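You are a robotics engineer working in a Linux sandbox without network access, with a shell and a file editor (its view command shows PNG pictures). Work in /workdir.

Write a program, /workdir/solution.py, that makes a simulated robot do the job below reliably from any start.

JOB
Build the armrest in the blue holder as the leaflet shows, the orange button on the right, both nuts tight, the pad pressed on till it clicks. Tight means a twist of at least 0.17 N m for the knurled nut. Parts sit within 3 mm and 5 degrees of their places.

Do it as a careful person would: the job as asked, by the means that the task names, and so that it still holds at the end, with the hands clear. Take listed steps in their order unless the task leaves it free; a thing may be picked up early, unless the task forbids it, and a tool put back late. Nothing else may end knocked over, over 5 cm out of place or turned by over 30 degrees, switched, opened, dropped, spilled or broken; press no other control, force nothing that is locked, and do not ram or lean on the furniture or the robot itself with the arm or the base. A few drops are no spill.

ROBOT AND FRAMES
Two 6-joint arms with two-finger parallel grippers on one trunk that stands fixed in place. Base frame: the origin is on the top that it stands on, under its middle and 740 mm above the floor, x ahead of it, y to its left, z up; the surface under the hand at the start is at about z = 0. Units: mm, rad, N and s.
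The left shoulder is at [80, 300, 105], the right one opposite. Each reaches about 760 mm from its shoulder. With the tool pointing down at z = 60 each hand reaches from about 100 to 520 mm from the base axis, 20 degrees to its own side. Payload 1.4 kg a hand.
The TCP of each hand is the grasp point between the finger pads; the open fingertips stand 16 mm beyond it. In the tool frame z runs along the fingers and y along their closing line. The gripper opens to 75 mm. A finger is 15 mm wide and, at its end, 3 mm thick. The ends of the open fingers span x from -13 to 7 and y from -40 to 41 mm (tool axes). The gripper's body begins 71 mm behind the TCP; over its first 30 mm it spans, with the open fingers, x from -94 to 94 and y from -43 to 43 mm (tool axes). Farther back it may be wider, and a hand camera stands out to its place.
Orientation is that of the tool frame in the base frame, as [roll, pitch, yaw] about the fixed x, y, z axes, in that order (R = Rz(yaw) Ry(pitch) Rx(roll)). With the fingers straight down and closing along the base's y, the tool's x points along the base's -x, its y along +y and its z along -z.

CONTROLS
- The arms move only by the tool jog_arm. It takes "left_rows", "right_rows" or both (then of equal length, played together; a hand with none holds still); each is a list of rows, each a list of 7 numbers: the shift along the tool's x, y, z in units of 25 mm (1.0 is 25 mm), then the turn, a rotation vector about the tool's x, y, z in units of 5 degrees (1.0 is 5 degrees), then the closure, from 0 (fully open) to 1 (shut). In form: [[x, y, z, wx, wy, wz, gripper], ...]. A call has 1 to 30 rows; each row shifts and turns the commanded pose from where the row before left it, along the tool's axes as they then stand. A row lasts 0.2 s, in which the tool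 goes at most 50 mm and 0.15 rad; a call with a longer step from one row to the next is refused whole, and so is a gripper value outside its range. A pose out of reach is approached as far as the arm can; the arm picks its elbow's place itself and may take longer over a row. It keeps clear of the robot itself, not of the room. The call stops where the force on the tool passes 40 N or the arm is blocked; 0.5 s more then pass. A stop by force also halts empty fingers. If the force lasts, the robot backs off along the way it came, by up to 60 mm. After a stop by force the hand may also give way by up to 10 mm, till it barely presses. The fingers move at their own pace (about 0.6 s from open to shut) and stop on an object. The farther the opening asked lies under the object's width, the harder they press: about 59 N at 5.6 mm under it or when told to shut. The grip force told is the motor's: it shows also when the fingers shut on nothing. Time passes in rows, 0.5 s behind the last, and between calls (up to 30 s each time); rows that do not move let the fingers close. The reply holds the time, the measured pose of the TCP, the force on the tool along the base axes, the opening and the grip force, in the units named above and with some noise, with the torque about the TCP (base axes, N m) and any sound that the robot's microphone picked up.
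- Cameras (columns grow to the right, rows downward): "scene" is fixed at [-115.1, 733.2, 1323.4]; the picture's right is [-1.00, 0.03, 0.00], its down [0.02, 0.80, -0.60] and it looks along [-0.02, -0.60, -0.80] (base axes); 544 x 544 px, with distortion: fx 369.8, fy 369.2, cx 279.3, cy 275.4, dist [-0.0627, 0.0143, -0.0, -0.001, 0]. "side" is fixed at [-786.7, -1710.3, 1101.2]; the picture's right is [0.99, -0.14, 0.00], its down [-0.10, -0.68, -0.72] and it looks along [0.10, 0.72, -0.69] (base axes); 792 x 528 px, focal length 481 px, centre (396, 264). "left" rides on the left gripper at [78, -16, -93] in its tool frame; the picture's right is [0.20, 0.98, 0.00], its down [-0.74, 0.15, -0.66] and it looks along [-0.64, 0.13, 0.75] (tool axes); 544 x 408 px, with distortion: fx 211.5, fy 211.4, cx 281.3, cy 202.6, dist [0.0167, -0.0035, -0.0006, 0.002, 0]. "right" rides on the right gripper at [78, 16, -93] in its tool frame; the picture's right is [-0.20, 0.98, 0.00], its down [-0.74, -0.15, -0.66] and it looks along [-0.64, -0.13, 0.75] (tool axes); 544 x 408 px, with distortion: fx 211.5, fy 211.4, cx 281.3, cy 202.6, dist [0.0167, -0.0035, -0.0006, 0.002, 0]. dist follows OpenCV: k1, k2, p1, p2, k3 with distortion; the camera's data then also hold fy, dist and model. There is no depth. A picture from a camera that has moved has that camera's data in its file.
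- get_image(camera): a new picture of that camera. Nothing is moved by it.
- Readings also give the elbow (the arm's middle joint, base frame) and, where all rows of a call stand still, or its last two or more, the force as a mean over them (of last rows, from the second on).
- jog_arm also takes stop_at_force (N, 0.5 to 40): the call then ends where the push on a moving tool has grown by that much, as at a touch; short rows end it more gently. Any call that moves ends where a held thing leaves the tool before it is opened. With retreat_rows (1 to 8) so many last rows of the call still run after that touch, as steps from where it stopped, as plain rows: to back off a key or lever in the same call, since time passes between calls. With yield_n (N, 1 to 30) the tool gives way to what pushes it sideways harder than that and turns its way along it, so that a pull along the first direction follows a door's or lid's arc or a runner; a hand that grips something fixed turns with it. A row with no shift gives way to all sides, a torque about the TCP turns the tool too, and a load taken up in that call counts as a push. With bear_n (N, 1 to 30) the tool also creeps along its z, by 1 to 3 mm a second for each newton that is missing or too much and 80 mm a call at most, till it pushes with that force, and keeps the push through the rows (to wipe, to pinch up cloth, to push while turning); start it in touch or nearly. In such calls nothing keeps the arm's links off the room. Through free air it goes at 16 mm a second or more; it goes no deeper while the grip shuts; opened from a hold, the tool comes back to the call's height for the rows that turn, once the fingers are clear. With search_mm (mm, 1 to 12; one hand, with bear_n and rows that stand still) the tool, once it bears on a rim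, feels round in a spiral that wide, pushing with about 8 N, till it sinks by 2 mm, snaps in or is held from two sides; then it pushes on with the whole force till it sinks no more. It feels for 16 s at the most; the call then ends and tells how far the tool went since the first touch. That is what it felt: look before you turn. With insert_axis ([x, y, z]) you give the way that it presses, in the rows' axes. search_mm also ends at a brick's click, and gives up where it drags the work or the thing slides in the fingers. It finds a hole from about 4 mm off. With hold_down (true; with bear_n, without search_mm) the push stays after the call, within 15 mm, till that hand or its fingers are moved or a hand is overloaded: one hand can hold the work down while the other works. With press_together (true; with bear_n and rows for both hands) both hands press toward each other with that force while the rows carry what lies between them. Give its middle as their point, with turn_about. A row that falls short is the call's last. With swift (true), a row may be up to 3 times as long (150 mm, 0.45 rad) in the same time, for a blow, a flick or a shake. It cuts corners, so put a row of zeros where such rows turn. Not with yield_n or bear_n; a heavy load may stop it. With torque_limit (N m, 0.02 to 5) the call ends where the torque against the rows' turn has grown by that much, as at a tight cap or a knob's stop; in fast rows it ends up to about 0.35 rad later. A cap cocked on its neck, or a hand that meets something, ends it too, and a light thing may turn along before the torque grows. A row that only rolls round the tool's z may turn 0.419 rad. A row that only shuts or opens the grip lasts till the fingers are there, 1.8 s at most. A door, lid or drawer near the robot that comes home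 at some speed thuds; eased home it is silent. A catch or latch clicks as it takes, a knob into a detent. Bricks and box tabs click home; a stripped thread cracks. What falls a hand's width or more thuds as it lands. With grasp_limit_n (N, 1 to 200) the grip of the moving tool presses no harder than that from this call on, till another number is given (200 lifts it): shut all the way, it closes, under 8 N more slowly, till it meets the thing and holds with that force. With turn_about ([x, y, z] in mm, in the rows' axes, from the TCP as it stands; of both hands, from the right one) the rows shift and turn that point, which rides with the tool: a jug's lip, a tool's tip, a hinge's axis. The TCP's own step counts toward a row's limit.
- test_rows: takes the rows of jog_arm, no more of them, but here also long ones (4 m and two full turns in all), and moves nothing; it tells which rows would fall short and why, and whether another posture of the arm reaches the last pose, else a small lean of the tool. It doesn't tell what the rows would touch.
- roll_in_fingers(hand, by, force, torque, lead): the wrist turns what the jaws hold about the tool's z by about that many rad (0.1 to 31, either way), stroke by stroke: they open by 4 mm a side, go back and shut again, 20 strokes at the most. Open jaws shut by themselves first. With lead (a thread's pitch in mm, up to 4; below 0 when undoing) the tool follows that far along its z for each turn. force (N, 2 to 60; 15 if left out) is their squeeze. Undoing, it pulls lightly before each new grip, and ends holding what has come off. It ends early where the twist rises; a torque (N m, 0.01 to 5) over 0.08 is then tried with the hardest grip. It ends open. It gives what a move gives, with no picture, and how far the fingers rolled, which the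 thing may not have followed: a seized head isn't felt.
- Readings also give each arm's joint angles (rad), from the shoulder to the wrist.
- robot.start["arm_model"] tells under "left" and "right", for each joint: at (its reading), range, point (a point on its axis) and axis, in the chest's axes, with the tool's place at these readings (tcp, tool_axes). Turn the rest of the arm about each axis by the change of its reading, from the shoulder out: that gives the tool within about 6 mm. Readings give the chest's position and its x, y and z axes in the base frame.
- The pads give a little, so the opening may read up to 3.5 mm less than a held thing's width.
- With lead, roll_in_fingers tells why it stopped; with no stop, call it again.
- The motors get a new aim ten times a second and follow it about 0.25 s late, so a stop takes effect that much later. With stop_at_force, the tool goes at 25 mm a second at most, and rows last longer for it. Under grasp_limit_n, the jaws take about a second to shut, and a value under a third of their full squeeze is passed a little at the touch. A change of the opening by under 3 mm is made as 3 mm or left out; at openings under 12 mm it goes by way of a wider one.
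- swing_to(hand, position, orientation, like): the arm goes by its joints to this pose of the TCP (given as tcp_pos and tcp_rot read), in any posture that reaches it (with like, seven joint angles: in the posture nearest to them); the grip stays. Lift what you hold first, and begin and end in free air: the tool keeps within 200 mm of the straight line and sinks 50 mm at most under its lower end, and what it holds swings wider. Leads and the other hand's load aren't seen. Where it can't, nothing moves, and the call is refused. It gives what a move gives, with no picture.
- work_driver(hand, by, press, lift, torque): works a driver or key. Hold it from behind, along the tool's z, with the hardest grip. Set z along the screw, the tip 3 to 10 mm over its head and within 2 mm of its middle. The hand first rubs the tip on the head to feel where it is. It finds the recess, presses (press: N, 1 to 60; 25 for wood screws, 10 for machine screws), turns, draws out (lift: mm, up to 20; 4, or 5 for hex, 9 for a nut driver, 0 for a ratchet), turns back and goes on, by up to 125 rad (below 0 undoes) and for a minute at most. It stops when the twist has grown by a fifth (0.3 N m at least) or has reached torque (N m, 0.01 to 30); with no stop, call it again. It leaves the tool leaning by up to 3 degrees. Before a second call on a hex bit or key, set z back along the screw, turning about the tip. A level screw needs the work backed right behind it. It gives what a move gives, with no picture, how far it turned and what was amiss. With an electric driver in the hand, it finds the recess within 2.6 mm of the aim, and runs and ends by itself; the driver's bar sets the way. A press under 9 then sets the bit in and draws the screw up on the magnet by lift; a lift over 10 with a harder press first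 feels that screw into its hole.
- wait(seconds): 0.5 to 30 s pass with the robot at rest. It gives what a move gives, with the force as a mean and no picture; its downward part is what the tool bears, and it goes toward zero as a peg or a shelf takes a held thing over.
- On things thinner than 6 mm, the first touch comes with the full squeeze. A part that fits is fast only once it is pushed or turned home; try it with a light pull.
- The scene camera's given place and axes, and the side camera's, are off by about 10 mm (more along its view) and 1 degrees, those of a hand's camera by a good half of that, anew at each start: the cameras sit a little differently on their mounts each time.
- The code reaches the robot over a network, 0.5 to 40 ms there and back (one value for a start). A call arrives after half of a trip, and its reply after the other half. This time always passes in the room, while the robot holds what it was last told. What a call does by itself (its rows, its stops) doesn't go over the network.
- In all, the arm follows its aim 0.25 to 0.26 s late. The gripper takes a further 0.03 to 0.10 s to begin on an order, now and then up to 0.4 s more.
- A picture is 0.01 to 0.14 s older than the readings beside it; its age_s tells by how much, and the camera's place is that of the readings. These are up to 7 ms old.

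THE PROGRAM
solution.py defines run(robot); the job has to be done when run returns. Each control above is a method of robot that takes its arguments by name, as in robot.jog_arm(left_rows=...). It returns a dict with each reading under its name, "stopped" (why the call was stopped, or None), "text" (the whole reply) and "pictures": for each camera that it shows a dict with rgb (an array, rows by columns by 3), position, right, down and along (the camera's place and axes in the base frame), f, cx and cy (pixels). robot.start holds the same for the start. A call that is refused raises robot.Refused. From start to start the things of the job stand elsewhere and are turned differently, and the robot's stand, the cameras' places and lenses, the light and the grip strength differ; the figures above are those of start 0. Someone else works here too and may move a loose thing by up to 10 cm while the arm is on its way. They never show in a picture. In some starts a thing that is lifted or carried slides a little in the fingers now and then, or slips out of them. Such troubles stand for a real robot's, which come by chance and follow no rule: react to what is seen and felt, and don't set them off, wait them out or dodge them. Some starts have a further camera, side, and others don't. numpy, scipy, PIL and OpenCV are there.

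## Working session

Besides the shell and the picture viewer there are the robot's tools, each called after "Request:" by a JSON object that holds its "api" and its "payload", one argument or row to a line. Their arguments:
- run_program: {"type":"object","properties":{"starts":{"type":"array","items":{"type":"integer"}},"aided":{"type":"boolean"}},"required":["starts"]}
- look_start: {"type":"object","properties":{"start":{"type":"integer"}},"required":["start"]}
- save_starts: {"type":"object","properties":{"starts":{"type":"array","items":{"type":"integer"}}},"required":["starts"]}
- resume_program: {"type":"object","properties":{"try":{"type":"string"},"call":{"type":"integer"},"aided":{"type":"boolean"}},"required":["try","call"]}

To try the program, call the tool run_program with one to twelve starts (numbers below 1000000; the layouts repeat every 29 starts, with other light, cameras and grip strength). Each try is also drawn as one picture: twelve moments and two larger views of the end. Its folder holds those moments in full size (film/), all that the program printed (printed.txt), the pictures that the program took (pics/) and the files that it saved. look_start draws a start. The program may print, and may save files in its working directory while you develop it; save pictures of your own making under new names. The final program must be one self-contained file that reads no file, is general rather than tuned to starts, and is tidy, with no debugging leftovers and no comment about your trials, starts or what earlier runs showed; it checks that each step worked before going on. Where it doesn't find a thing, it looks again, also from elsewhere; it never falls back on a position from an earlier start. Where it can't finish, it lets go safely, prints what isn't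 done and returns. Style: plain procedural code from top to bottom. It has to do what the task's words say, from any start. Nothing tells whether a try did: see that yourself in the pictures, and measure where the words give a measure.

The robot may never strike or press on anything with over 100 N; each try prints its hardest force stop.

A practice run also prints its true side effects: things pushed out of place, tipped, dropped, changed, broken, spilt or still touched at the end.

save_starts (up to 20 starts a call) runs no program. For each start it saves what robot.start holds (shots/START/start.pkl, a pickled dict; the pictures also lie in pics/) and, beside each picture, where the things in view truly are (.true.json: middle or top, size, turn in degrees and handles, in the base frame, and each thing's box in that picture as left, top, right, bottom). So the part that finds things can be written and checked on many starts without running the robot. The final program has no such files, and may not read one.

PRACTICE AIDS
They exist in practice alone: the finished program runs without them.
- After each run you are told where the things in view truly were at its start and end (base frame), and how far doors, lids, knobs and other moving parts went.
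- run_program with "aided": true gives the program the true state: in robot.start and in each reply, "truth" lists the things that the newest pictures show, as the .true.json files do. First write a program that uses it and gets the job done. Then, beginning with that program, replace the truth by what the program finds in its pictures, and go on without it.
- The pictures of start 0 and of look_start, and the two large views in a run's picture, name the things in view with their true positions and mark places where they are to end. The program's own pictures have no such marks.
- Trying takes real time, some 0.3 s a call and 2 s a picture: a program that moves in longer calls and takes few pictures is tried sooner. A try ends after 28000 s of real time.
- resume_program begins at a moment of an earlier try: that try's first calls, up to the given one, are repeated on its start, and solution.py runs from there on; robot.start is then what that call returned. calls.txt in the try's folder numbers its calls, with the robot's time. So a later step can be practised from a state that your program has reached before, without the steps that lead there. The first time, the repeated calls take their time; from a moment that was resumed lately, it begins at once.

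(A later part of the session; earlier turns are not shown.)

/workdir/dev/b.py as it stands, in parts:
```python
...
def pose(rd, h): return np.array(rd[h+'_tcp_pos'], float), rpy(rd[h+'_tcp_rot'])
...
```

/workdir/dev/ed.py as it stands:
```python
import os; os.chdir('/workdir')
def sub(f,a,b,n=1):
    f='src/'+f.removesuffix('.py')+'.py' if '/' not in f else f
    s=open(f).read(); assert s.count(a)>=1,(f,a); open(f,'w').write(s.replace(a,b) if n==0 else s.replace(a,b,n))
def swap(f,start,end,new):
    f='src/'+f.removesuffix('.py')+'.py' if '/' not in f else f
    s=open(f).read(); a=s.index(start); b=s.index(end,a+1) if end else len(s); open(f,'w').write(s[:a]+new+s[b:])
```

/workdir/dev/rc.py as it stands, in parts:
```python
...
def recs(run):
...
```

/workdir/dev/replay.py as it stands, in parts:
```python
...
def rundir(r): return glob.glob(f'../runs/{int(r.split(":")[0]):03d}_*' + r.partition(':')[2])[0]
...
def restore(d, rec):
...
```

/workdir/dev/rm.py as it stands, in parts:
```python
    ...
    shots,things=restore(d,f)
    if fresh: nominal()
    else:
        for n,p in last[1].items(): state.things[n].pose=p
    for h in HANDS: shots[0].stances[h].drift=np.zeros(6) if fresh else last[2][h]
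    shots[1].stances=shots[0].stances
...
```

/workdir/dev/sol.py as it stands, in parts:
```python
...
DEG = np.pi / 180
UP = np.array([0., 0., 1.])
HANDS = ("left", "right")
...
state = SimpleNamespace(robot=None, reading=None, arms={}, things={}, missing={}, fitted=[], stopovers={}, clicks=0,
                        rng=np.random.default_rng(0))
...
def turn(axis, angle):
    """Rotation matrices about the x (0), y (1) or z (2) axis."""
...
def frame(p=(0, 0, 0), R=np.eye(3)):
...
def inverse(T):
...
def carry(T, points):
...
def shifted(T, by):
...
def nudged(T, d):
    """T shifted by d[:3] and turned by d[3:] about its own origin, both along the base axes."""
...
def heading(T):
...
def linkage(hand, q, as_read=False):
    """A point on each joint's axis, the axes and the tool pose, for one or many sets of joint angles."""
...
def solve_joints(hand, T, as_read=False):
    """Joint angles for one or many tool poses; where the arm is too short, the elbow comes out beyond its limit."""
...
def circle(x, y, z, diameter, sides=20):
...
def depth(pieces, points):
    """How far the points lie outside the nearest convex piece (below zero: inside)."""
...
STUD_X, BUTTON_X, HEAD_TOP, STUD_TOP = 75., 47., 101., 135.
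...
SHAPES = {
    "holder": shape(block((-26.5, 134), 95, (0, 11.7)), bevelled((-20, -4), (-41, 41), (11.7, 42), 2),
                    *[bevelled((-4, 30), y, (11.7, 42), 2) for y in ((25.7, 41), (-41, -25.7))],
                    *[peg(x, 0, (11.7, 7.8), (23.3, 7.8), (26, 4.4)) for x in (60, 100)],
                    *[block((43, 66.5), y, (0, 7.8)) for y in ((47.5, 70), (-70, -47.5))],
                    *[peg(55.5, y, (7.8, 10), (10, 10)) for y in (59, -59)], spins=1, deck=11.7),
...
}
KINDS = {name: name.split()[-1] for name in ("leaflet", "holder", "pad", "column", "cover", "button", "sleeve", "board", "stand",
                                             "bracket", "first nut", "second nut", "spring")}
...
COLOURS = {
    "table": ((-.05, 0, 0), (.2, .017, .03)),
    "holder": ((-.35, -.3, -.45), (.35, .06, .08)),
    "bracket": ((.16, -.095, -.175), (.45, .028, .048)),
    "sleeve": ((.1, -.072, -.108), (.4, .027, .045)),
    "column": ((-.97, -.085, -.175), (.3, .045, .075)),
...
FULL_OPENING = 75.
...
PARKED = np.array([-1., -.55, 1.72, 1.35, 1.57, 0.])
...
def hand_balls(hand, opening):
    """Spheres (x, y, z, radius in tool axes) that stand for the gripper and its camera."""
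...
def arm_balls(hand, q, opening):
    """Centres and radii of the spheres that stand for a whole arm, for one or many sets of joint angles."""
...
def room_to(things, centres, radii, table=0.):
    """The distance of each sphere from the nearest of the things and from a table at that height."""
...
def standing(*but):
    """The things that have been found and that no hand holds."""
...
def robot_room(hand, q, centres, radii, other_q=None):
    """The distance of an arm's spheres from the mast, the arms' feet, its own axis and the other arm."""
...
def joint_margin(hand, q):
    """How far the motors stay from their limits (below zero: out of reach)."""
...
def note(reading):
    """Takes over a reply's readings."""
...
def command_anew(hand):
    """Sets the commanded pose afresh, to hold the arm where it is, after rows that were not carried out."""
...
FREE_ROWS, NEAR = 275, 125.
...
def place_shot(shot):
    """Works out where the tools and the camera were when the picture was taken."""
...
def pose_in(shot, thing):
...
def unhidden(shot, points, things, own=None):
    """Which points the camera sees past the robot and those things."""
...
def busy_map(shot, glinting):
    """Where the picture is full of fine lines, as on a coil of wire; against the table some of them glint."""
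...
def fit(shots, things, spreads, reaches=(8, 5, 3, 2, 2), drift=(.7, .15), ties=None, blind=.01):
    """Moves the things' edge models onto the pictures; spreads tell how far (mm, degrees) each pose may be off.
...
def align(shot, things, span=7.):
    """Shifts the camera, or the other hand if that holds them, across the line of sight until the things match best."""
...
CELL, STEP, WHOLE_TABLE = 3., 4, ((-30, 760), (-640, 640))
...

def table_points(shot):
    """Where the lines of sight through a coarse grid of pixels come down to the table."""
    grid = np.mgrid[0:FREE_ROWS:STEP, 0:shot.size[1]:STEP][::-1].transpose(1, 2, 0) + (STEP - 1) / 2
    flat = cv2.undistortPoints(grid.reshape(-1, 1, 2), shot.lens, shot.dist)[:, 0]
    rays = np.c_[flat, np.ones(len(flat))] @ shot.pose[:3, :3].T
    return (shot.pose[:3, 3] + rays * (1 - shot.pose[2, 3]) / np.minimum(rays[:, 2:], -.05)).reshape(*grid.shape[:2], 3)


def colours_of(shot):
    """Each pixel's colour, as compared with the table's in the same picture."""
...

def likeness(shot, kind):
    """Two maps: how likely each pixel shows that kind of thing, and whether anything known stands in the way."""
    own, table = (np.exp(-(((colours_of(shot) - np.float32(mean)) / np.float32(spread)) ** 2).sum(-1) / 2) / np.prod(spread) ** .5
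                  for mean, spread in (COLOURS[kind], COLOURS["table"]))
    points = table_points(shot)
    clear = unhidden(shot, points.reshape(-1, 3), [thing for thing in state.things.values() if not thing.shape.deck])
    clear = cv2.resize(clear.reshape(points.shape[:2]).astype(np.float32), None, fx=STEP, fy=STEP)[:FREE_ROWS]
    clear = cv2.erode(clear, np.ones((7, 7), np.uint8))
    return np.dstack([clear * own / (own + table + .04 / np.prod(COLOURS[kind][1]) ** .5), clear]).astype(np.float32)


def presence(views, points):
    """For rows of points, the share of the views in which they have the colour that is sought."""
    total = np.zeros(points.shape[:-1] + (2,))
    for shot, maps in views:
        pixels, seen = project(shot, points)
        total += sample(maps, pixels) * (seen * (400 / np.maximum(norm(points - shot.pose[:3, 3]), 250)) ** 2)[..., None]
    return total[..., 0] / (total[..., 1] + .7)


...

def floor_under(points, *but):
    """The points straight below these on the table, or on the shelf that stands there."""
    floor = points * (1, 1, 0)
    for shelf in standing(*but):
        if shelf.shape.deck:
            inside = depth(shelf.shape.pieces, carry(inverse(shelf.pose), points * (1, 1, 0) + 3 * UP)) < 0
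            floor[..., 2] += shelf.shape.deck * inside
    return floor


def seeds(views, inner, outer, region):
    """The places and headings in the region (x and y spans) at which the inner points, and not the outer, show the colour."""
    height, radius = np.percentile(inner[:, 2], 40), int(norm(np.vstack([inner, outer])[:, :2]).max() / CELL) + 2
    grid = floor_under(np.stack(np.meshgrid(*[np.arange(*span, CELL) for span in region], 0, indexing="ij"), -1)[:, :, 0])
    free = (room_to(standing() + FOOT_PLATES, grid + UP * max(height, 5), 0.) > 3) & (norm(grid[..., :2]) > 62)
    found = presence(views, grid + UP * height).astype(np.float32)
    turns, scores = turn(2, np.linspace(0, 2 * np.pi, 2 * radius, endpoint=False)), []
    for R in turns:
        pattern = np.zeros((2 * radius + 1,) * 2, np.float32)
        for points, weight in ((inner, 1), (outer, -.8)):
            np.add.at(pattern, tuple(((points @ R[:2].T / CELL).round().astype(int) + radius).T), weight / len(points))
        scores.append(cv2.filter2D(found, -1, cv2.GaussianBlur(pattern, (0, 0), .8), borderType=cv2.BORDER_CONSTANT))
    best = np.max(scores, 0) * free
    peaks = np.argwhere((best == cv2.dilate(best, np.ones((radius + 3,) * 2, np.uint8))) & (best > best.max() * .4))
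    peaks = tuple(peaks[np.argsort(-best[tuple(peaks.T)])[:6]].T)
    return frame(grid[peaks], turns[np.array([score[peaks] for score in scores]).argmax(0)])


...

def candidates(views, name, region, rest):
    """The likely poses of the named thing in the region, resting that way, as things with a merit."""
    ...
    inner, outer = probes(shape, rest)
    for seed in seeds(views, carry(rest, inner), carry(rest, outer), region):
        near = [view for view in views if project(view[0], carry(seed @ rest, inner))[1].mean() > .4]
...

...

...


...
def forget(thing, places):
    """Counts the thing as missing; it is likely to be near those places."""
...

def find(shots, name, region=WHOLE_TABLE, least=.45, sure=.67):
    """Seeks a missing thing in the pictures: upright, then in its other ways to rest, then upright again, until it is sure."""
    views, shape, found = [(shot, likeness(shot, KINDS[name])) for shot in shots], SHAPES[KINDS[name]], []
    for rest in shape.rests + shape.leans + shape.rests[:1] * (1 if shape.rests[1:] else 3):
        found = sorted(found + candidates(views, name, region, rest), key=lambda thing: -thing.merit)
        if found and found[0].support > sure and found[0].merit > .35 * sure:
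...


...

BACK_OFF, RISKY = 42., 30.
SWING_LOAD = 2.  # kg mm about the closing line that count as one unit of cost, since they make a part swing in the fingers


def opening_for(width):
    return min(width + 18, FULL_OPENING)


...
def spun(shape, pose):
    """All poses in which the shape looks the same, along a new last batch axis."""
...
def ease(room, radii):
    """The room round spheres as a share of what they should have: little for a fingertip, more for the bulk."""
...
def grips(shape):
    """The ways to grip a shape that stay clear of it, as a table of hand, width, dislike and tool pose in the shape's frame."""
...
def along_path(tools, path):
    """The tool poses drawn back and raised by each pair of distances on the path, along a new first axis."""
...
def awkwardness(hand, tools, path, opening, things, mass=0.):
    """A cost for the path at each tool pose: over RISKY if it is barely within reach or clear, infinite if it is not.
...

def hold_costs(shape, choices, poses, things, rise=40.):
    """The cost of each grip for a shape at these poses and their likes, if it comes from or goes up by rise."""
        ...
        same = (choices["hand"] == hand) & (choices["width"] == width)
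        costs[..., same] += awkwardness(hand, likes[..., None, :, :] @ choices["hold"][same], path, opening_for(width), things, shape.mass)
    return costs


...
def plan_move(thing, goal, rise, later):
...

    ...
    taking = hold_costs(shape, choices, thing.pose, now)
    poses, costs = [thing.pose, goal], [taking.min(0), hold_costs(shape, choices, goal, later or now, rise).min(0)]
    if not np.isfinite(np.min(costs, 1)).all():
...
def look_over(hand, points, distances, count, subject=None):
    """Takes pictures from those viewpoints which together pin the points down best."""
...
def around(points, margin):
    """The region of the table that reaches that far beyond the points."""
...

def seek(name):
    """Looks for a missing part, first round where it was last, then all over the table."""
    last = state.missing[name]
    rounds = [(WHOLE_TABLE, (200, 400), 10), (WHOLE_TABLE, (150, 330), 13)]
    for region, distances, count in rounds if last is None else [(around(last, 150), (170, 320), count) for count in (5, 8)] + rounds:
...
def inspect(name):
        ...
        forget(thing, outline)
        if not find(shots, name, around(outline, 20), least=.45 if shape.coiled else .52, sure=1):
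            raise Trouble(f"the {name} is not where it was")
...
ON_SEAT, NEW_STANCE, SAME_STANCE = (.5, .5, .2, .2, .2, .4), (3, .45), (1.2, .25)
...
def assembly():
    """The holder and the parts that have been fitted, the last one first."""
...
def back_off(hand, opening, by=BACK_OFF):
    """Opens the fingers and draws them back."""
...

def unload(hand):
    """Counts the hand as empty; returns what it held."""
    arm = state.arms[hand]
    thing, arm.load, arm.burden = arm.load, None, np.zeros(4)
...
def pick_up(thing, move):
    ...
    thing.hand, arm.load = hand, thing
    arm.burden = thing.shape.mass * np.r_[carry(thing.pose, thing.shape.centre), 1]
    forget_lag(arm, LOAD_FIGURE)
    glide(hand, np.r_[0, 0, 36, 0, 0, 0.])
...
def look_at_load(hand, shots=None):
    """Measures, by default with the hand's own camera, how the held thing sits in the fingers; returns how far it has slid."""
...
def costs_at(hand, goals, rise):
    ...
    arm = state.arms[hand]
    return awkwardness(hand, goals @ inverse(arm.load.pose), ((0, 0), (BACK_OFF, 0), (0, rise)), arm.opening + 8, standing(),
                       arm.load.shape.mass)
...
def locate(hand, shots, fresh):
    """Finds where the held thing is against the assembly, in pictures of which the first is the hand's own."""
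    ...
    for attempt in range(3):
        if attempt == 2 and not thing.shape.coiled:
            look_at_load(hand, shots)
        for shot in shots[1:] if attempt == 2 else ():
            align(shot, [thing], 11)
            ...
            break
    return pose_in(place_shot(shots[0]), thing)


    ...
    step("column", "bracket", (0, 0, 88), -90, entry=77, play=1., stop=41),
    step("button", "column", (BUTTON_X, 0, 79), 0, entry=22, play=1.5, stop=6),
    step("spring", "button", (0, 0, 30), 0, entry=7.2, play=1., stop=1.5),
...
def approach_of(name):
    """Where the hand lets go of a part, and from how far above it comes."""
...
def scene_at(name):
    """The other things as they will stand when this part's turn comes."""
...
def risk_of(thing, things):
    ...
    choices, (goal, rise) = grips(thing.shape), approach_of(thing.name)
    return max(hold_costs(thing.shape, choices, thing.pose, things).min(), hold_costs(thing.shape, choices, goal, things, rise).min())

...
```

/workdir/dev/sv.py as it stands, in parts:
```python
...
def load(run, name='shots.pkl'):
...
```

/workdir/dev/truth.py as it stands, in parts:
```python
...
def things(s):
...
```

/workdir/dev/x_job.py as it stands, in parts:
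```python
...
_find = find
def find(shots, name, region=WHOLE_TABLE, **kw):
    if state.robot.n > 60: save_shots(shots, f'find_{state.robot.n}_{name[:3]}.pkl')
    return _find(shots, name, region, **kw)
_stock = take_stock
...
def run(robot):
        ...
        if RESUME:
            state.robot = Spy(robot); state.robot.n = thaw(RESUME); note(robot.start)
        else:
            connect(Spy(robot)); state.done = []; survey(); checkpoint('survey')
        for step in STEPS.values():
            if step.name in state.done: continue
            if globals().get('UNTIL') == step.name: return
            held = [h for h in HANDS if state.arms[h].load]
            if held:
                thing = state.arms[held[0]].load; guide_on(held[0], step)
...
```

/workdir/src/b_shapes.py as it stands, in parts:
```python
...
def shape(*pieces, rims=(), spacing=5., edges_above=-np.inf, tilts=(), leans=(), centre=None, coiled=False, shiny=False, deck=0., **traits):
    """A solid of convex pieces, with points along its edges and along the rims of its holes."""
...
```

View /workdir/view/a.png

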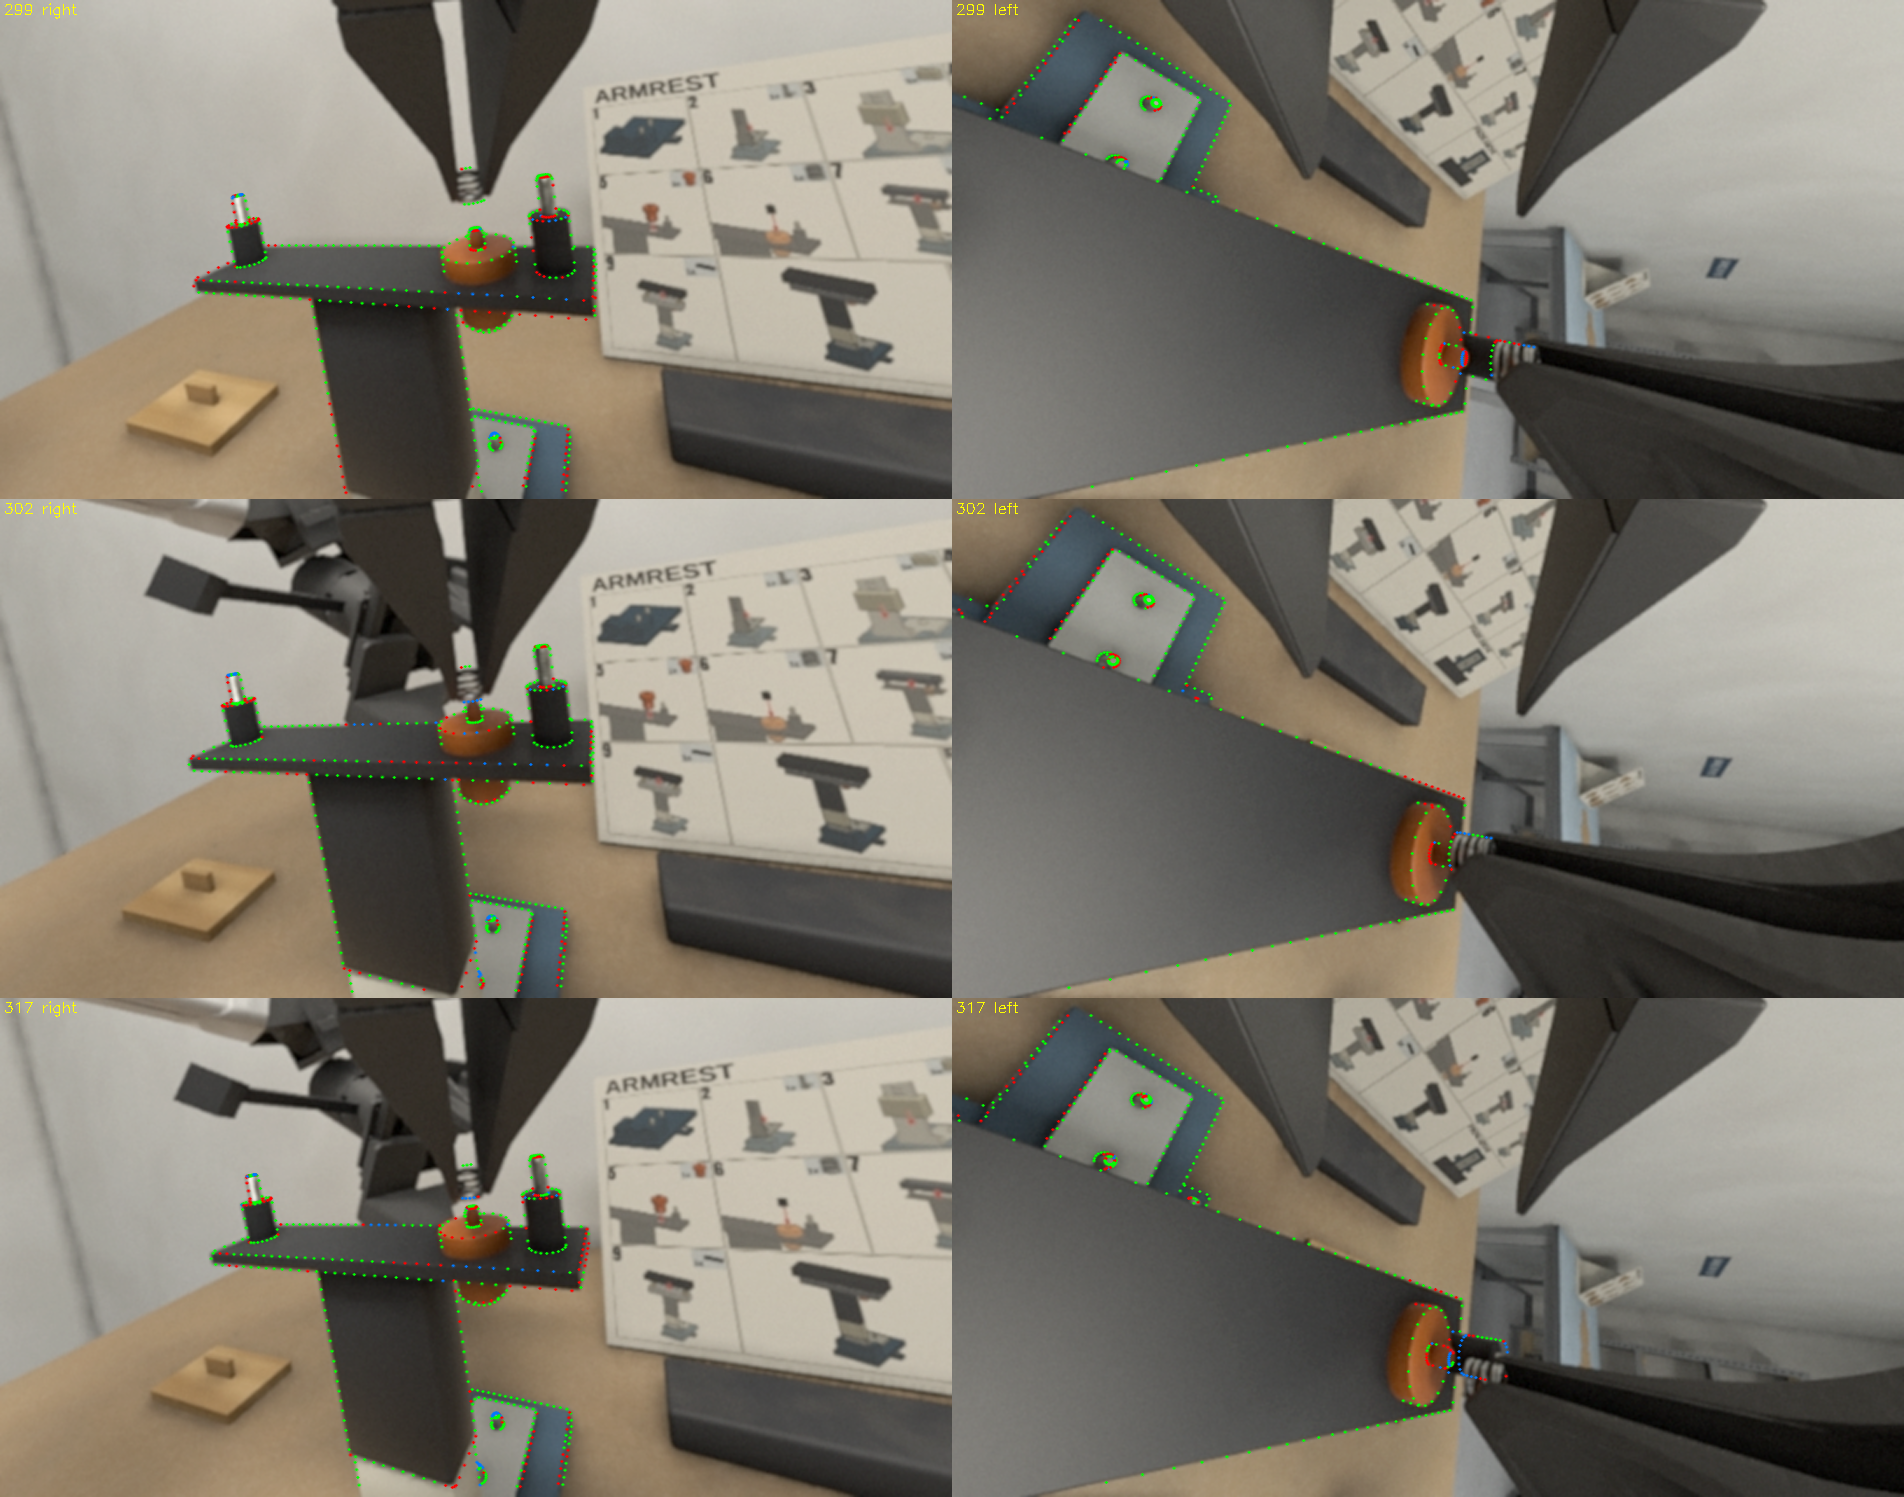

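```bash
cd /workdir/dev; cat > t.py <<'E'
from sv import *
shots = load('045_start163','find_93_but.pkl')
find(shots,'button',((230,290),(-320,-260)))
thing=state.things['button']; shape=thing.shape; choices=grips(shape)
goal,rise=approach_of('button'); later=scene_at('button'); now=standing(thing)
for up,op in ((0,46),(0,37),(4,37),(8,37),(8,46),(12,37)):
  path=((0, 0), (BACK_OFF / 2, 0), (BACK_OFF, 0), (0, (rise-up) / 2), (0, rise-up))
  print('up',up,'opening',op)
  for ch in choices:
    if not -.88<ch['hold'][2,2]<-.6 or ch['hold'][2,0]>0 or ch['hand']=='left': continue
    h=str(ch['hand']); tools=spun(shape,shifted(goal,UP*up))@ch['hold']
    q=solve_joints(h,along_path(tools,path)); m=joint_margin(h,q).min(0)
    c,r=arm_balls(h,q,op); room=ease(room_to(later,c,r),r).min(0); rr=robot_room(h,q,c,r,PARKED).min(0)
    print(h,ch['hold'][2,2].round(2),' '.join(f"[{heading(tools[i]@frame(R=turn(1,-np.pi/2)))/DEG:.0f} m{m[i]:.2f} r{room[i]:.2f}]" for i in range(24) if m[i]>0))
E
export OPENBLAS_NUM_THREADS=1; python t.py
```

```text
  button     1  | [ 260 -290   19] y-17 t0 c0.53 s0.85 m0.46
up 0 opening 46
right -0.64 [-15 m0.11 r-2.88] [-0 m0.31 r-2.66] [15 m0.40 r-2.69] [30 m0.31 r-1.91] [45 m0.10 r-1.45]
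right -0.71 [-15 m0.10 r-2.92] [-0 m0.26 r-2.64] [15 m0.32 r-2.77] [30 m0.26 r-1.74] [45 m0.09 r-0.73]
right -0.77 [-15 m0.07 r-2.94] [-0 m0.20 r-2.62] [15 m0.24 r-2.79] [30 m0.20 r-1.57] [45 m0.07 r-0.18]
right -0.82 [-15 m0.03 r-2.96] [-0 m0.13 r-2.60] [15 m0.17 r-2.56] [30 m0.13 r-2.04] [45 m0.03 r0.17]
right -0.87 [-0 m0.06 r-2.55] [15 m0.09 r-2.58] [30 m0.06 r-1.76]
up 0 opening 37
right -0.64 [-15 m0.11 r-0.80] [-0 m0.31 r-0.64] [15 m0.40 r-1.23] [30 m0.31 r-1.48] [45 m0.10 r-1.71]
right -0.71 [-15 m0.10 r-0.93] [-0 m0.26 r-0.62] [15 m0.32 r-1.26] [30 m0.26 r-1.39] [45 m0.09 r-1.78]
right -0.77 [-15 m0.07 r-0.99] [-0 m0.20 r-0.60] [15 m0.24 r-1.29] [30 m0.20 r-1.27] [45 m0.07 r-1.34]
right -0.82 [-15 m0.03 r-1.02] [-0 m0.13 r-0.58] [15 m0.17 r-1.32] [30 m0.13 r-1.15] [45 m0.03 r-1.25]
right -0.87 [-0 m0.06 r-0.56] [15 m0.09 r-1.36] [30 m0.06 r-0.98]
up 4 opening 37
right -0.64 [-15 m0.10 r-0.63] [-0 m0.30 r-0.64] [15 m0.38 r-1.23] [30 m0.30 r-1.49] [45 m0.09 r-1.71]
right -0.71 [-15 m0.08 r-0.63] [-0 m0.25 r-0.62] [15 m0.31 r-1.26] [30 m0.25 r-1.39] [45 m0.08 r-1.79]
right -0.77 [-15 m0.06 r-0.64] [-0 m0.19 r-0.60] [15 m0.23 r-1.23] [30 m0.18 r-1.24] [45 m0.05 r-1.35]
right -0.82 [-15 m0.02 r-0.64] [-0 m0.12 r-0.58] [15 m0.15 r-0.94] [30 m0.12 r-1.15] [45 m0.02 r-0.76]
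right -0.87 [-0 m0.05 r-0.56] [15 m0.07 r-0.84] [30 m0.05 r-0.92]
up 8 opening 37
right -0.64 [-15 m0.08 r-0.18] [-0 m0.29 r-0.16] [15 m0.37 r-0.76] [30 m0.29 r-1.05] [45 m0.08 r-1.71]
right -0.71 [-15 m0.07 r-0.46] [-0 m0.24 r-0.12] [15 m0.30 r-0.79] [30 m0.23 r-1.19] [45 m0.07 r-1.75]
right -0.77 [-15 m0.04 r-0.64] [-0 m0.17 r-0.08] [15 m0.22 r-0.82] [30 m0.17 r-1.24] [45 m0.04 r-1.00]
right -0.82 [-15 m0.01 r-0.65] [-0 m0.10 r-0.06] [15 m0.14 r-0.84] [30 m0.10 r-1.15] [45 m0.00 r-0.19]
right -0.87 [-0 m0.03 r-0.07] [15 m0.06 r-0.85] [30 m0.03 r-0.88]
up 8 opening 46
right -0.64 [-15 m0.08 r-1.60] [-0 m0.29 r-2.50] [15 m0.37 r-2.31] [30 m0.29 r-1.92] [45 m0.08 r0.21]
right -0.71 [-15 m0.07 r-1.52] [-0 m0.24 r-2.44] [15 m0.30 r-2.14] [30 m0.23 r-1.38] [45 m0.07 r0.21]
right -0.77 [-15 m0.04 r-1.43] [-0 m0.17 r-2.32] [15 m0.22 r-1.95] [30 m0.17 r-1.56] [45 m0.04 r0.40]
right -0.82 [-15 m0.01 r-1.34] [-0 m0.10 r-2.25] [15 m0.14 r-1.77] [30 m0.10 r-2.03] [45 m0.00 r0.95]
right -0.87 [-0 m0.03 r-2.30] [15 m0.06 r-1.63] [30 m0.03 r-1.77]
up 12 opening 37
right -0.64 [-15 m0.07 r0.01] [-0 m0.28 r-0.16] [15 m0.36 r-0.49] [30 m0.28 r-1.04] [45 m0.06 r-0.72]
right -0.71 [-15 m0.06 r0.07] [-0 m0.22 r-0.12] [15 m0.28 r-0.32] [30 m0.22 r-1.03] [45 m0.05 r-0.27]
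right -0.77 [-15 m0.03 r0.13] [-0 m0.16 r-0.08] [15 m0.21 r-0.13] [30 m0.16 r-0.84] [45 m0.03 r0.24]
right -0.82 [-0 m0.09 r-0.06] [15 m0.13 r0.05] [30 m0.09 r-0.45]
right -0.87 [-0 m0.02 r-0.08] [15 m0.04 r-0.01] [30 m0.02 r-0.10]
```

```bash
cd /workdir; cat > dev/e.py <<'E'
from ed import *
# narrow release
sub('g_plan','''def opening_for(width):
    return min(width + 18, FULL_OPENING)''','''def opening_for(width, spare=SPARES[0]):
    return min(width + spare, FULL_OPENING)''')
sub('g_plan','BACK_OFF, RISKY = 42., 30.','BACK_OFF, RISKY = 42., 30.\nSPARES = np.array([18., 12., 6.])  # by how much the fingers open beyond a part: the widest that there is room for')
sub('g_plan','def hold_costs(shape, choices, poses, things, rise=40.):','def hold_costs(shape, choices, poses, things, rise=40., spare=SPARES[0]):')
sub('g_plan','''        costs[..., same] += awkwardness(hand, likes[..., None, :, :] @ choices["hold"][same], path, opening_for(width), things, shape.mass)
    return costs
''','''        tools = likes[..., None, :, :] @ choices["hold"][same]
        costs[..., same] += awkwardness(hand, tools, path, opening_for(width, spare), things, shape.mass)
    return costs


def seat_costs(shape, choices, goal, things, rise):
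    """The cost of each grip at the seat, where the fingers may have to open less than usual."""
    wide, narrow = (hold_costs(shape, choices, goal, things, rise, spare).min(0) for spare in SPARES[[0, -1]])
    return np.minimum(wide, narrow + 6)
''')
sub('g_plan','hold_costs(shape, choices, goal, later or now, rise).min(0)]','seat_costs(shape, choices, goal, later or now, rise)]')
sub('k_job','hold_costs(thing.shape, choices, goal, things, rise).min())','seat_costs(thing.shape, choices, goal, things, rise).min())')
sub('k_job','entry=22, play=1.5, stop=6','entry=22, play=1.5, stop=13')
sub('i_handle','''    unload(hand)
    back_off(hand, opening_for(arm.grip + 1))
''','''    others, openings = standing(), [opening_for(arm.grip + 1, spare) for spare in SPARES]
    unload(hand)
    balls = np.array([hand_balls(hand, opening) for opening in openings])
    room = ease(room_to(others, carry(arm.pose, balls[..., :3].reshape(-1, 3)).reshape(len(balls), -1, 3), balls[..., 3], -np.inf), balls[..., 3])
    back_off(hand, openings[(room.clip(None, .45) + SPARES / 100).argmax()])
''')
sub('i_handle','''    balls = np.array([hand_balls(hand, opening) for opening in openings])
    room = ease(room_to(others, carry(arm.pose, balls[..., :3].reshape(-1, 3)).reshape(len(balls), -1, 3), balls[..., 3], -np.inf), balls[..., 3])
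    back_off(hand, openings[(room.clip(None, .45) + SPARES / 100).argmax()])
''','''    rooms = [ease(room_to(others, centres, radii, -np.inf), radii)
             for centres, radii in (arm_balls(hand, arm.q, opening) for opening in openings)]
    back_off(hand, openings[(np.minimum(rooms, .45) + SPARES / 100).argmax()])
''')
sub('i_handle','((0, 0), (BACK_OFF, 0), (0, rise)), arm.opening + 8, standing(),','((0, 0), (BACK_OFF, 0), (0, rise)), arm.opening + 7, standing(),')
# spring anchor
sub('i_handle','''    arm.burden = thing.shape.mass * np.r_[carry(thing.pose, thing.shape.centre), 1]
    print("  in hand"''','''    thing.gripped, arm.burden = thing.pose, thing.shape.mass * np.r_[carry(thing.pose, thing.shape.centre), 1]
    print("  in hand"''')
sub('i_handle','''        if attempt == 2 and not thing.shape.coiled:
            look_at_load(hand, shots)
''','''        if thing.shape.coiled:  # its outline is so vague that a fit would wander off to what lies behind it
            thing.pose = thing.gripped
        elif attempt == 2:
            look_at_load(hand, shots)
''')
E
cd dev; python e.py; python build.py; export OPENBLAS_NUM_THREADS=1; python feas.py 045_start163; sed -n 1,85p ../src/b_shapes.py
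```

```text
18 [ 270. -199.] bra:[button]r42>l22>l5w6x0l45 sle:l5w24x-10l45 col:r20>r16>l12w40x-53l55 but:r39w28x-4l45 spr:r5w11x-1l35 cov:r11>l8w47x61l45 fir:r11>r8w22x3l40/r65 sec:r6w22x4l30/l105 pad:r15>l11w58x71l45 105s 295


# ---------------------------------------------------------------- shapes

def block(x, y, z):
    """Corners of a box; a single number stands for a width that is centred on zero."""
    spans = [(-s / 2, s / 2) if np.isscalar(s) else s for s in (x, y, z)]
    return np.array(list(itertools.product(*spans)), float)


def circle(x, y, z, diameter, sides=20):
    a = np.arange(sides) * 2 * np.pi / sides
    return np.c_[x + diameter / 2 * np.cos(a), y + diameter / 2 * np.sin(a), z + 0 * a]


def peg(x, y, *levels):
    """Corners of an upright round piece, given as (height, diameter) levels."""
    return np.vstack([circle(x, y, z, diameter) for z, diameter in levels])


def oblong(x, y, z):
    return block(x, y, (z, z))[[0, 4, 6, 2]]


def rounded(x, y, z, radius):
    """Corners of a box from height zero to z whose edges are all rounded."""
    a, b = (angles.ravel() for angles in np.meshgrid(*[np.arange(4) * np.pi / 6] * 2))
    bulge = np.unique(np.c_[np.cos(a) * np.cos(b), np.cos(a) * np.sin(b), np.sin(a)].round(6), axis=0)
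    return np.vstack([corner + np.sign(corner) * (bulge - 1) * radius for corner in block(x, y, z)]) + UP * z / 2


def tube(x, y, z, radius):
    """Corners of a box from height zero to z whose upright edges are rounded."""
    corners = rounded(x, y, z, radius)
    return np.c_[corners[:, :2], np.where(corners[:, 2] > z / 2, z, 0)][abs(abs(corners[:, 2] - z / 2) - z / 2 + radius) < .01]


def bevelled(x, y, z, bevel):
    """Corners of a box whose top edges are cut off."""
    return np.vstack([block(x, y, (z[0], z[1] - bevel)), oblong(np.add(x, (bevel, -bevel)), np.add(y, (bevel, -bevel)), z[1])])


def facets(corners):
    """The planes of a convex piece and its edges, each with the normals of the faces on both sides."""
    hull = ConvexHull(corners)
    edges = []
    for i, (triangle, neighbours) in enumerate(zip(hull.simplices, hull.neighbors)):
        for k, j in enumerate(neighbours):
            if i < j and hull.equations[i, :3] @ hull.equations[j, :3] < .999:
                edges.append((*corners[np.delete(triangle, k)], hull.equations[i, :3], hull.equations[j, :3]))
    return np.unique(hull.equations.round(4), axis=0), edges


def depth(pieces, points):
    """How far the points lie outside the nearest convex piece (below zero: inside)."""
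    return np.min([(points @ planes[:, :-1].T + planes[:, -1]).max(-1) for planes in pieces], 0)


def shape(*pieces, rims=(), spacing=5., edges_above=-np.inf, tilts=(), leans=(), centre=None, coiled=False, shiny=False, deck=0., **traits):
    """A solid of convex pieces, with points along its edges and along the rims of its holes."""
    solids, edges = zip(*map(facets, pieces))
    edges = sum(edges, [])
    for rim, side in rims:
        edges += [(a, b, side, side) for a, b in zip(rim, np.roll(rim, 1, 0))]
    rows = []
    for a, b, n1, n2 in edges:
        count = max(1, round(norm(b - a) / spacing))
        rows += [(a + (b - a) * (i + .5) / count, unit(b - a), n1, n2, np.full(3, norm(b - a) / count))
                 for i in range(count)]
    at, along, n1, n2, length = np.array(rows).transpose(1, 0, 2)
    on_rim = (n1 == n2).all(1)
    angles = (np.arange(8)[:, None, None] + .5) * np.pi / 4
    buried = (depth(solids, at + .4 * (np.cos(angles) * n1 + np.sin(angles) * np.cross(along, n1))) < 0).sum(0)
    sharp = on_rim | ((n1 * n2).sum(1) < .82)
    keep = (on_rim | np.where(sharp, (buried != 4) & (buried < 8), buried <= 4)) & (at[:, 2] > edges_above)
    corners = np.vstack(pieces)
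    middle = (corners.min(0) + corners.max(0)) / 2
    outline = np.vstack([corners, at[keep]])
    outline = outline[np.unique((outline / 12).round(), axis=0, return_index=True)[1]]
    rests = [turn(axis, angle * DEG) for axis, angle in [(0, 0), *tilts, *leans]]
    rests = [frame(-np.r_[(R @ middle)[:2], (corners @ R[2]).min()], R) for R in rests]
    return SimpleNamespace(pieces=solids, rests=rests[:1 + len(tilts)], leans=rests[1 + len(tilts):], centre=middle if centre is None else np.array(centre, float),
                            corners=corners, middle=middle, reach=norm(corners - middle).max(), outline=outline,
                           at=at[keep], along=along[keep], n1=n1[keep], n2=n2[keep], sharp=sharp[keep] & (not coiled), coiled=coiled, shiny=shiny, deck=deck,
                           length=length[keep, 0], on_rim=on_rim[keep], **traits)
```

```bash
cd /workdir/dev; cat > t.py <<'E'
import sys
A=sys.argv; sys.argv=['x']; __name__='m'; exec(open('replay.py').read())
np.set_printoptions(precision=1,suppress=True,linewidth=200)
import io, contextlib
for d in sorted(glob.glob('../runs/04[345]_*'))[int(A[1])::2]:
    LOG,F=pickle.load(open(d+'/log.pkl','rb')); recs={}
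    for f in F:
        if f['things'][:2]==['spring','button'] and pickle.loads(f['state'])[1]['spring']['hand']: recs.setdefault(f['n'],[]).append(f)
    out=[]; anchor=None
    for n,fs in recs.items():
        shots,things=restore(d,fs[0]); t=things[0]; h=t.hand
        if anchor is None: anchor=t.pose
        t.gripped=anchor
        old=(shots[0].stances[h].pose*0+nudged(linkage(h,shots[0].stances[h].q)[2],fs[-1]['drift'][h]))@fs[-1]['after'][0]
        e0=(fs[-1]['after'][1]@frame((0,0,30))-old)[:3,3]
        now=locate(h,shots,fresh=not out)
        e=(things[1].pose@frame((0,0,30))-now)[:3,3]
        out.append(f"{e0[0]:.1f},{e0[1]:.1f}>{e[0]:.1f},{e[1]:.1f}@{-e[2]:.0f}")
    if out: print(d[-3:],'  '.join(out[-7:]),flush=True)
E
export OPENBLAS_NUM_THREADS=1; python t.py 0 > /tmp/a.txt 2>&1 & python t.py 1; wait; cat /tmp/a.txt
```

```text
151 1.4,-0.9>1.2,-2.3@19  -1.3,1.6>-0.4,1.3@12  1.0,-0.8>1.4,-0.8@9  0.0,0.0>1.6,-0.7@5  -0.1,-0.1>1.7,-0.8@1
154 0.0,-1.6>0.4,-1.6@19  -0.3,-0.1>-0.3,-0.1@10  -0.3,0.6>-0.4,0.7@2
156 -1.5,-1.5>-0.9,-0.6@17  -1.1,-1.4>-1.1,-1.4@11  0.2,0.0>0.2,0.0@10  -0.6,-1.2>-0.5,-1.1@2
158 3.0,0.7>3.0,0.3@17  -0.5,1.2>-0.6,1.4@11  -0.4,1.4>-0.4,1.5@12  0.2,0.3>0.2,0.4@11  0.5,-0.6>0.5,-0.6@4  0.5,0.0>0.5,0.2@1
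162 -0.3,0.8>1.6,-1.6@18  -1.0,-0.8>-1.0,-0.8@10  -0.5,-1.1>-0.4,-1.1@2
165 0.6,0.3>0.3,0.1@18  -1.8,0.9>-1.8,0.7@11  0.1,0.2>0.1,-0.0@12  0.3,0.4>1.1,-0.2@2
167 -1.7,-1.0>0.6,-0.4@8  -2.1,0.3>1.6,1.3@11  -2.0,-0.6>2.6,0.9@11  -1.9,-0.0>3.6,1.9@13  -2.1,0.5>1.8,1.7@11  -1.9,0.2>4.4,2.2@12  4.2,0.7>10.5,2.9@3
169 -1.5,-1.3>-1.4,-2.8@18  -1.7,-0.8>-1.1,-0.6@10  -1.9,-0.9>-1.2,-0.6@10  -1.4,-0.7>-0.9,-0.4@11  -1.2,-0.6>-0.9,-0.4@11  -1.0,-0.6>-0.4,-0.2@1
148 -1.1,-3.9>0.3,-0.1@11  -0.1,-1.2>-0.5,-2.5@2  0.5,-1.2>0.7,0.0@5  0.5,-1.0>0.4,-0.9@15  0.8,0.5>1.1,1.5@10  0.1,-0.3>0.5,1.2@3  -0.1,-0.6>0.4,1.4@0
153 -1.5,1.1>-2.9,0.5@16  -0.6,1.5>-0.7,1.4@13  -0.2,0.1>-0.3,-0.0@12  -0.4,0.7>-0.5,0.3@1
155 1.3,-0.8>1.4,-0.8@12  1.3,-0.5>1.3,-0.5@13  0.3,0.2>0.3,0.0@12  -1.1,-1.5>-0.9,-1.9@3  -0.7,-1.7>-0.6,-2.0@0
157 1.8,1.5>1.7,0.3@18  -0.4,0.8>-0.5,0.7@14  -0.1,0.9>0.8,-0.1@4  -0.0,0.9>-0.1,0.9@0
159 0.9,-1.4>0.8,-2.2@18  1.7,2.5>1.7,2.4@12  0.6,1.0>0.6,0.8@12  -0.4,1.1>-0.2,0.7@3
161 -0.3,-2.7>-1.3,-3.6@18  1.1,-0.6>0.5,0.4@14  -0.2,0.5>-0.6,1.2@7  -0.3,0.4>-1.0,1.8@1
160 2.9,-1.0>3.5,-0.8@18  -1.2,1.4>-1.4,1.4@9  -0.2,0.3>-0.3,0.3@10  -0.4,0.8>-0.5,0.9@2
164 -1.7,-1.3>-1.8,-1.4@17  -1.0,1.1>-1.1,1.1@15  0.5,-0.8>0.4,-0.8@10  -0.4,0.6>-0.6,0.7@1
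166 0.9,-3.9>0.9,-3.9@18  0.6,-1.4>2.2,-0.5@11  -0.7,0.6>0.1,0.9@11  -1.1,-0.7>-1.0,-0.6@1
168 2.0,-2.5>0.9,-2.5@17  0.3,1.0>0.0,1.0@11  -0.0,0.7>-0.4,0.8@3  0.5,0.6>0.3,0.3@1
```

```bash
cd /workdir; cat > dev/e.py <<'E'
from ed import *
sub('i_handle','''    thing.gripped, arm.burden = thing.pose, thing.shape.mass * np.r_[carry(thing.pose, thing.shape.centre), 1]
    print("  in hand"''','''    arm.burden = thing.shape.mass * np.r_[carry(thing.pose, thing.shape.centre), 1]
    print("  in hand"''')
sub('i_handle','''        if thing.shape.coiled:  # its outline is so vague that a fit would wander off to what lies behind it
            thing.pose = thing.gripped
        elif attempt == 2:
            look_at_load(hand, shots)
''','''        if thing.shape.coiled and not fresh:  # its outline is so vague that fit after fit would wander off
            thing.pose = thing.first_seen
        if attempt == 2 and not thing.shape.coiled:
            look_at_load(hand, shots)
''')
sub('i_handle','''            break
    return pose_in(place_shot(shots[0]), thing)''','''            break
    if fresh:
        thing.first_seen = thing.pose
    return pose_in(place_shot(shots[0]), thing)''')
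# search on top of the assembly
sub('f_find','''def table_points(shot):
    """Where the lines of sight through a coarse grid of pixels come down to the table."""''','''def table_points(shot, level=0.):
    """Where the lines of sight through a coarse grid of pixels come down to the table, or to that level above it."""''')
sub('f_find','''    return (shot.pose[:3, 3] + rays * (1 - shot.pose[2, 3]) / np.minimum(rays[:, 2:], -.05)).reshape(*grid.shape[:2], 3)''',
'''    lengths = np.maximum(shot.pose[2, 3] - level - 1, 0) / np.maximum(-rays[:, 2:], .05)
    return (shot.pose[:3, 3] + rays * lengths).reshape(*grid.shape[:2], 3)''')
swap('f_find','def likeness(','def presence(','''def likeness(shot, kind, level):
    """Two maps: how likely each pixel shows that kind of thing, and whether nothing known hides that level there."""
    own, table = (np.exp(-(((colours_of(shot) - np.float32(mean)) / np.float32(spread)) ** 2).sum(-1) / 2) / np.prod(spread) ** .5
                  for mean, spread in (COLOURS[kind], COLOURS["table"]))
    likely = own / (own + table + .04 / np.prod(COLOURS[kind][1]) ** .5)
    if level and SHAPES[kind].coiled:  # its colour tells it from the table alone
        likely = busy_map(shot, True)[:FREE_ROWS]
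    points = table_points(shot, level)
    clear = unhidden(shot, points.reshape(-1, 3), [thing for thing in state.things.values() if not thing.shape.deck])
    clear = cv2.resize(clear.reshape(points.shape[:2]).astype(np.float32), None, fx=STEP, fy=STEP)[:FREE_ROWS]
    clear = cv2.erode(clear, np.ones((7, 7), np.uint8))
    return np.dstack([clear * likely, clear]).astype(np.float32)


''')
swap('f_find','def floor_under(','def seeds(','''def floor_under(points, *but):
    """The points straight below these on the table, or on the shelf or the fitted part that is there."""
    floor = points * (1, 1, 0)
    for shelf in standing(*but):
        top = shelf.shape.deck or shelf.name in state.fitted and FLAT_TOPS.get(shelf.name)
        if top:
            level = shelf.pose[2, 3] + top
            inside = depth(shelf.shape.pieces, carry(inverse(shelf.pose), points * (1, 1, 0) + (level - 3) * UP)) < 0
            floor[..., 2] = np.maximum(floor[..., 2], level * (inside & (points[..., 2] > level - 25)))
    return floor


''')
sub('f_find','def seeds(views, inner, outer, region):','def seeds(views, inner, outer, region, level):')
sub('f_find','for span in region], 0, indexing="ij")','for span in region], level, indexing="ij")')
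sub('f_find','def candidates(views, name, region, rest):','def candidates(views, name, region, level, rest):')
sub('f_find','carry(rest, outer), region):','carry(rest, outer), region, level):')
sub('f_find','def find(shots, name, region=WHOLE_TABLE, least=.45, sure=.67):','def find(shots, name, region=WHOLE_TABLE, level=0., least=.45, sure=.67):')
sub('f_find','likeness(shot, KINDS[name])','likeness(shot, KINDS[name], level)')
sub('f_find','candidates(views, name, region, rest), key','candidates(views, name, region, level, rest), key')
sub('c_parts','''KINDS = {''','''FLAT_TOPS = {"bracket": 6., "column": HEAD_TOP, "button": 30., "cover": 26.}
KINDS = {''')
sub('h_z_look','''    """Looks for a missing part, first round where it was last, then all over the table."""
    last = state.missing[name]
''','''    """Looks for a missing part, first round where it was last, on the assembly and on the table, then all over the table."""
    last = state.missing[name]
    if last is not None and seek_on_top(name, last[-1]):
        return
''')
sub('h_z_look','''def seek(name):''','''def level_at(points):
    """The height of the assembly's top if it is under one of the points, or else zero."""
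    level = floor_under(points)[:, 2].max()
    return level if level > 50 else 0.


def seek_on_top(name, last):
    """Whether a part that was last at that point over the assembly is found lying on it."""
    level = level_at(last[None])
    if not level:
        return False
    spots = floor_under(circle(*last, 50, 8) + 10 * UP)
    spots = np.vstack([spots[spots[:, 2] > level - 15], (*last[:2], level)]) + 5 * UP
    shots = sum((look_over(hand, spots, (120, 220), 3) for hand in HANDS), [])
    for shot in shots:
        align(shot, assembly())
    fit(shots, assembly(), [ON_SEAT] * len(assembly()), drift=NEW_STANCE)
    return find(shots, name, around(last[None], 45), level)


def seek(name):''')
sub('h_z_look','find(shots, name, around(outline, 20), least','find(shots, name, around(outline, 20), level_at(outline), least')
E
cd dev; python e.py; python build.py; sed -i 's/def find(shots, name, region=WHOLE_TABLE, \*\*kw):/def find(shots, name, region=WHOLE_TABLE, level=0., **kw):/; s/return _find(shots, name, region, \*\*kw)/return _find(shots, name, region, level, **kw)/' x_job.py
cat > t.py <<'E'
import sys
A=sys.argv; sys.argv=['x']; __name__='m'; exec(open('replay.py').read())
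d=rundir('45:167'); LOG,F=pickle.load(open(d+'/log.pkl','rb'))
print([(x['n'],x['kw']) for x in LOG if x['name']=='get_image' and 320<x['n']<345], [f['n'] for f in F if f['n']>320])
E
python t.py
```

```text
[(324, {'camera': 'left'}), (325, {'camera': 'right'}), (328, {'camera': 'right'}), (330, {'camera': 'right'}), (332, {'camera': 'right'}), (335, {'camera': 'left'}), (337, {'camera': 'left'}), (339, {'camera': 'left'}), (341, {'camera': 'left'}), (343, {'camera': 'left'})] [325, 421]
```

```bash
cd /workdir; python - <<'E'
s=open('dev/x_job.py').read()
s=s.replace("""note(robot.start)
        else:""","""note(robot.start)
            if globals().get('DROP'):
                state.robot.n = DROP
                for h in HANDS:
                    state.arms[h].closure = 1 - state.arms[h].opening / 75
                    if state.arms[h].load: t = unload(h); forget(t, [globals().get('AT', t.pose[:3, 3])])
                    command_anew(h)
        else:""")
open('dev/x_job.py','w').write(s)
E
python dev/build.py lib.py spy.py x_job.py ck=runs/045_start167/ck_spring_held.pkl DROP=323 'AT=(272,-47,210)' UNTIL='"cover"'; sed -n 320,325p runs/045_start167/calls.txt | cut -c1-150
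```

```text
resume call 292
320 560.6 s get_image
321 562.5 s jog_arm
322 563.5 s jog_arm
323 565.2 s jog_arm
324 565.2 s get_image
325 565.2 s get_image
```

Request:
{"api": "resume_program", "payload": {
  "try": "045_start167",
  "call": 323
}}

```text
start 167: the program ran to its end; ended at 1024 s after 172 calls; force stops 0; side effects: none; picture: runs/046_start167/film.png
truly, at the start (base frame, mm): arm bracket middle [476.0, 57.0, 83.0], turned 71.0 degrees; guide sleeve middle [276.0, 117.0, 20.0], turned -148.0 degrees; arm column middle [437.0, 303.0, 68.0], turned -98.0 degrees; height button middle [255.0, -138.0, 19.0], turned 89.0 degrees; head cover middle [150.0, -46.0, 13.0], turned 79.0 degrees; arm pad middle [430.0, -223.0, 16.0], turned -93.0 degrees; column stand middle [366.0, 300.0, 16.0], turned -90.0 degrees; fittings board middle [313.0, -281.0, 6.0], turned -93.0 degrees; leaflet middle [596.0, -283.0, 133.0], turned -91.0 degrees
truly, at the end (base frame, mm): arm bracket middle [335.0, 0.0, 95.0], turned -90.0 degrees; guide sleeve middle [276.0, 0.0, 80.0], turned -90.0 degrees; arm column middle [276.0, 0.0, 168.0], turned -90.0 degrees; height button middle [276.0, -47.0, 198.0], turned 79.0 degrees; head cover middle [150.0, -46.0, 13.0], turned 79.0 degrees; knurled nut middle [68.0, -103.0, 6.0], turned 34.0 degrees; knurled nut middle [193.0, -391.0, 6.0], turned 143.0 degrees; arm pad middle [430.0, -223.0, 16.0], turned -93.0 degrees; fittings board middle [312.0, -279.0, 6.0], turned -92.0 degrees; leaflet middle [596.0, -283.0, 133.0], turned -91.0 degrees; column stand middle [366.0, 300.0, 16.0], turned -90.0 degrees
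raise Trouble(f"the {name} is nowhere to be seen") / <run_path>.Trouble: the spring is nowhere to be seen
done 4 calls 495 cpu 126 MB 409
```

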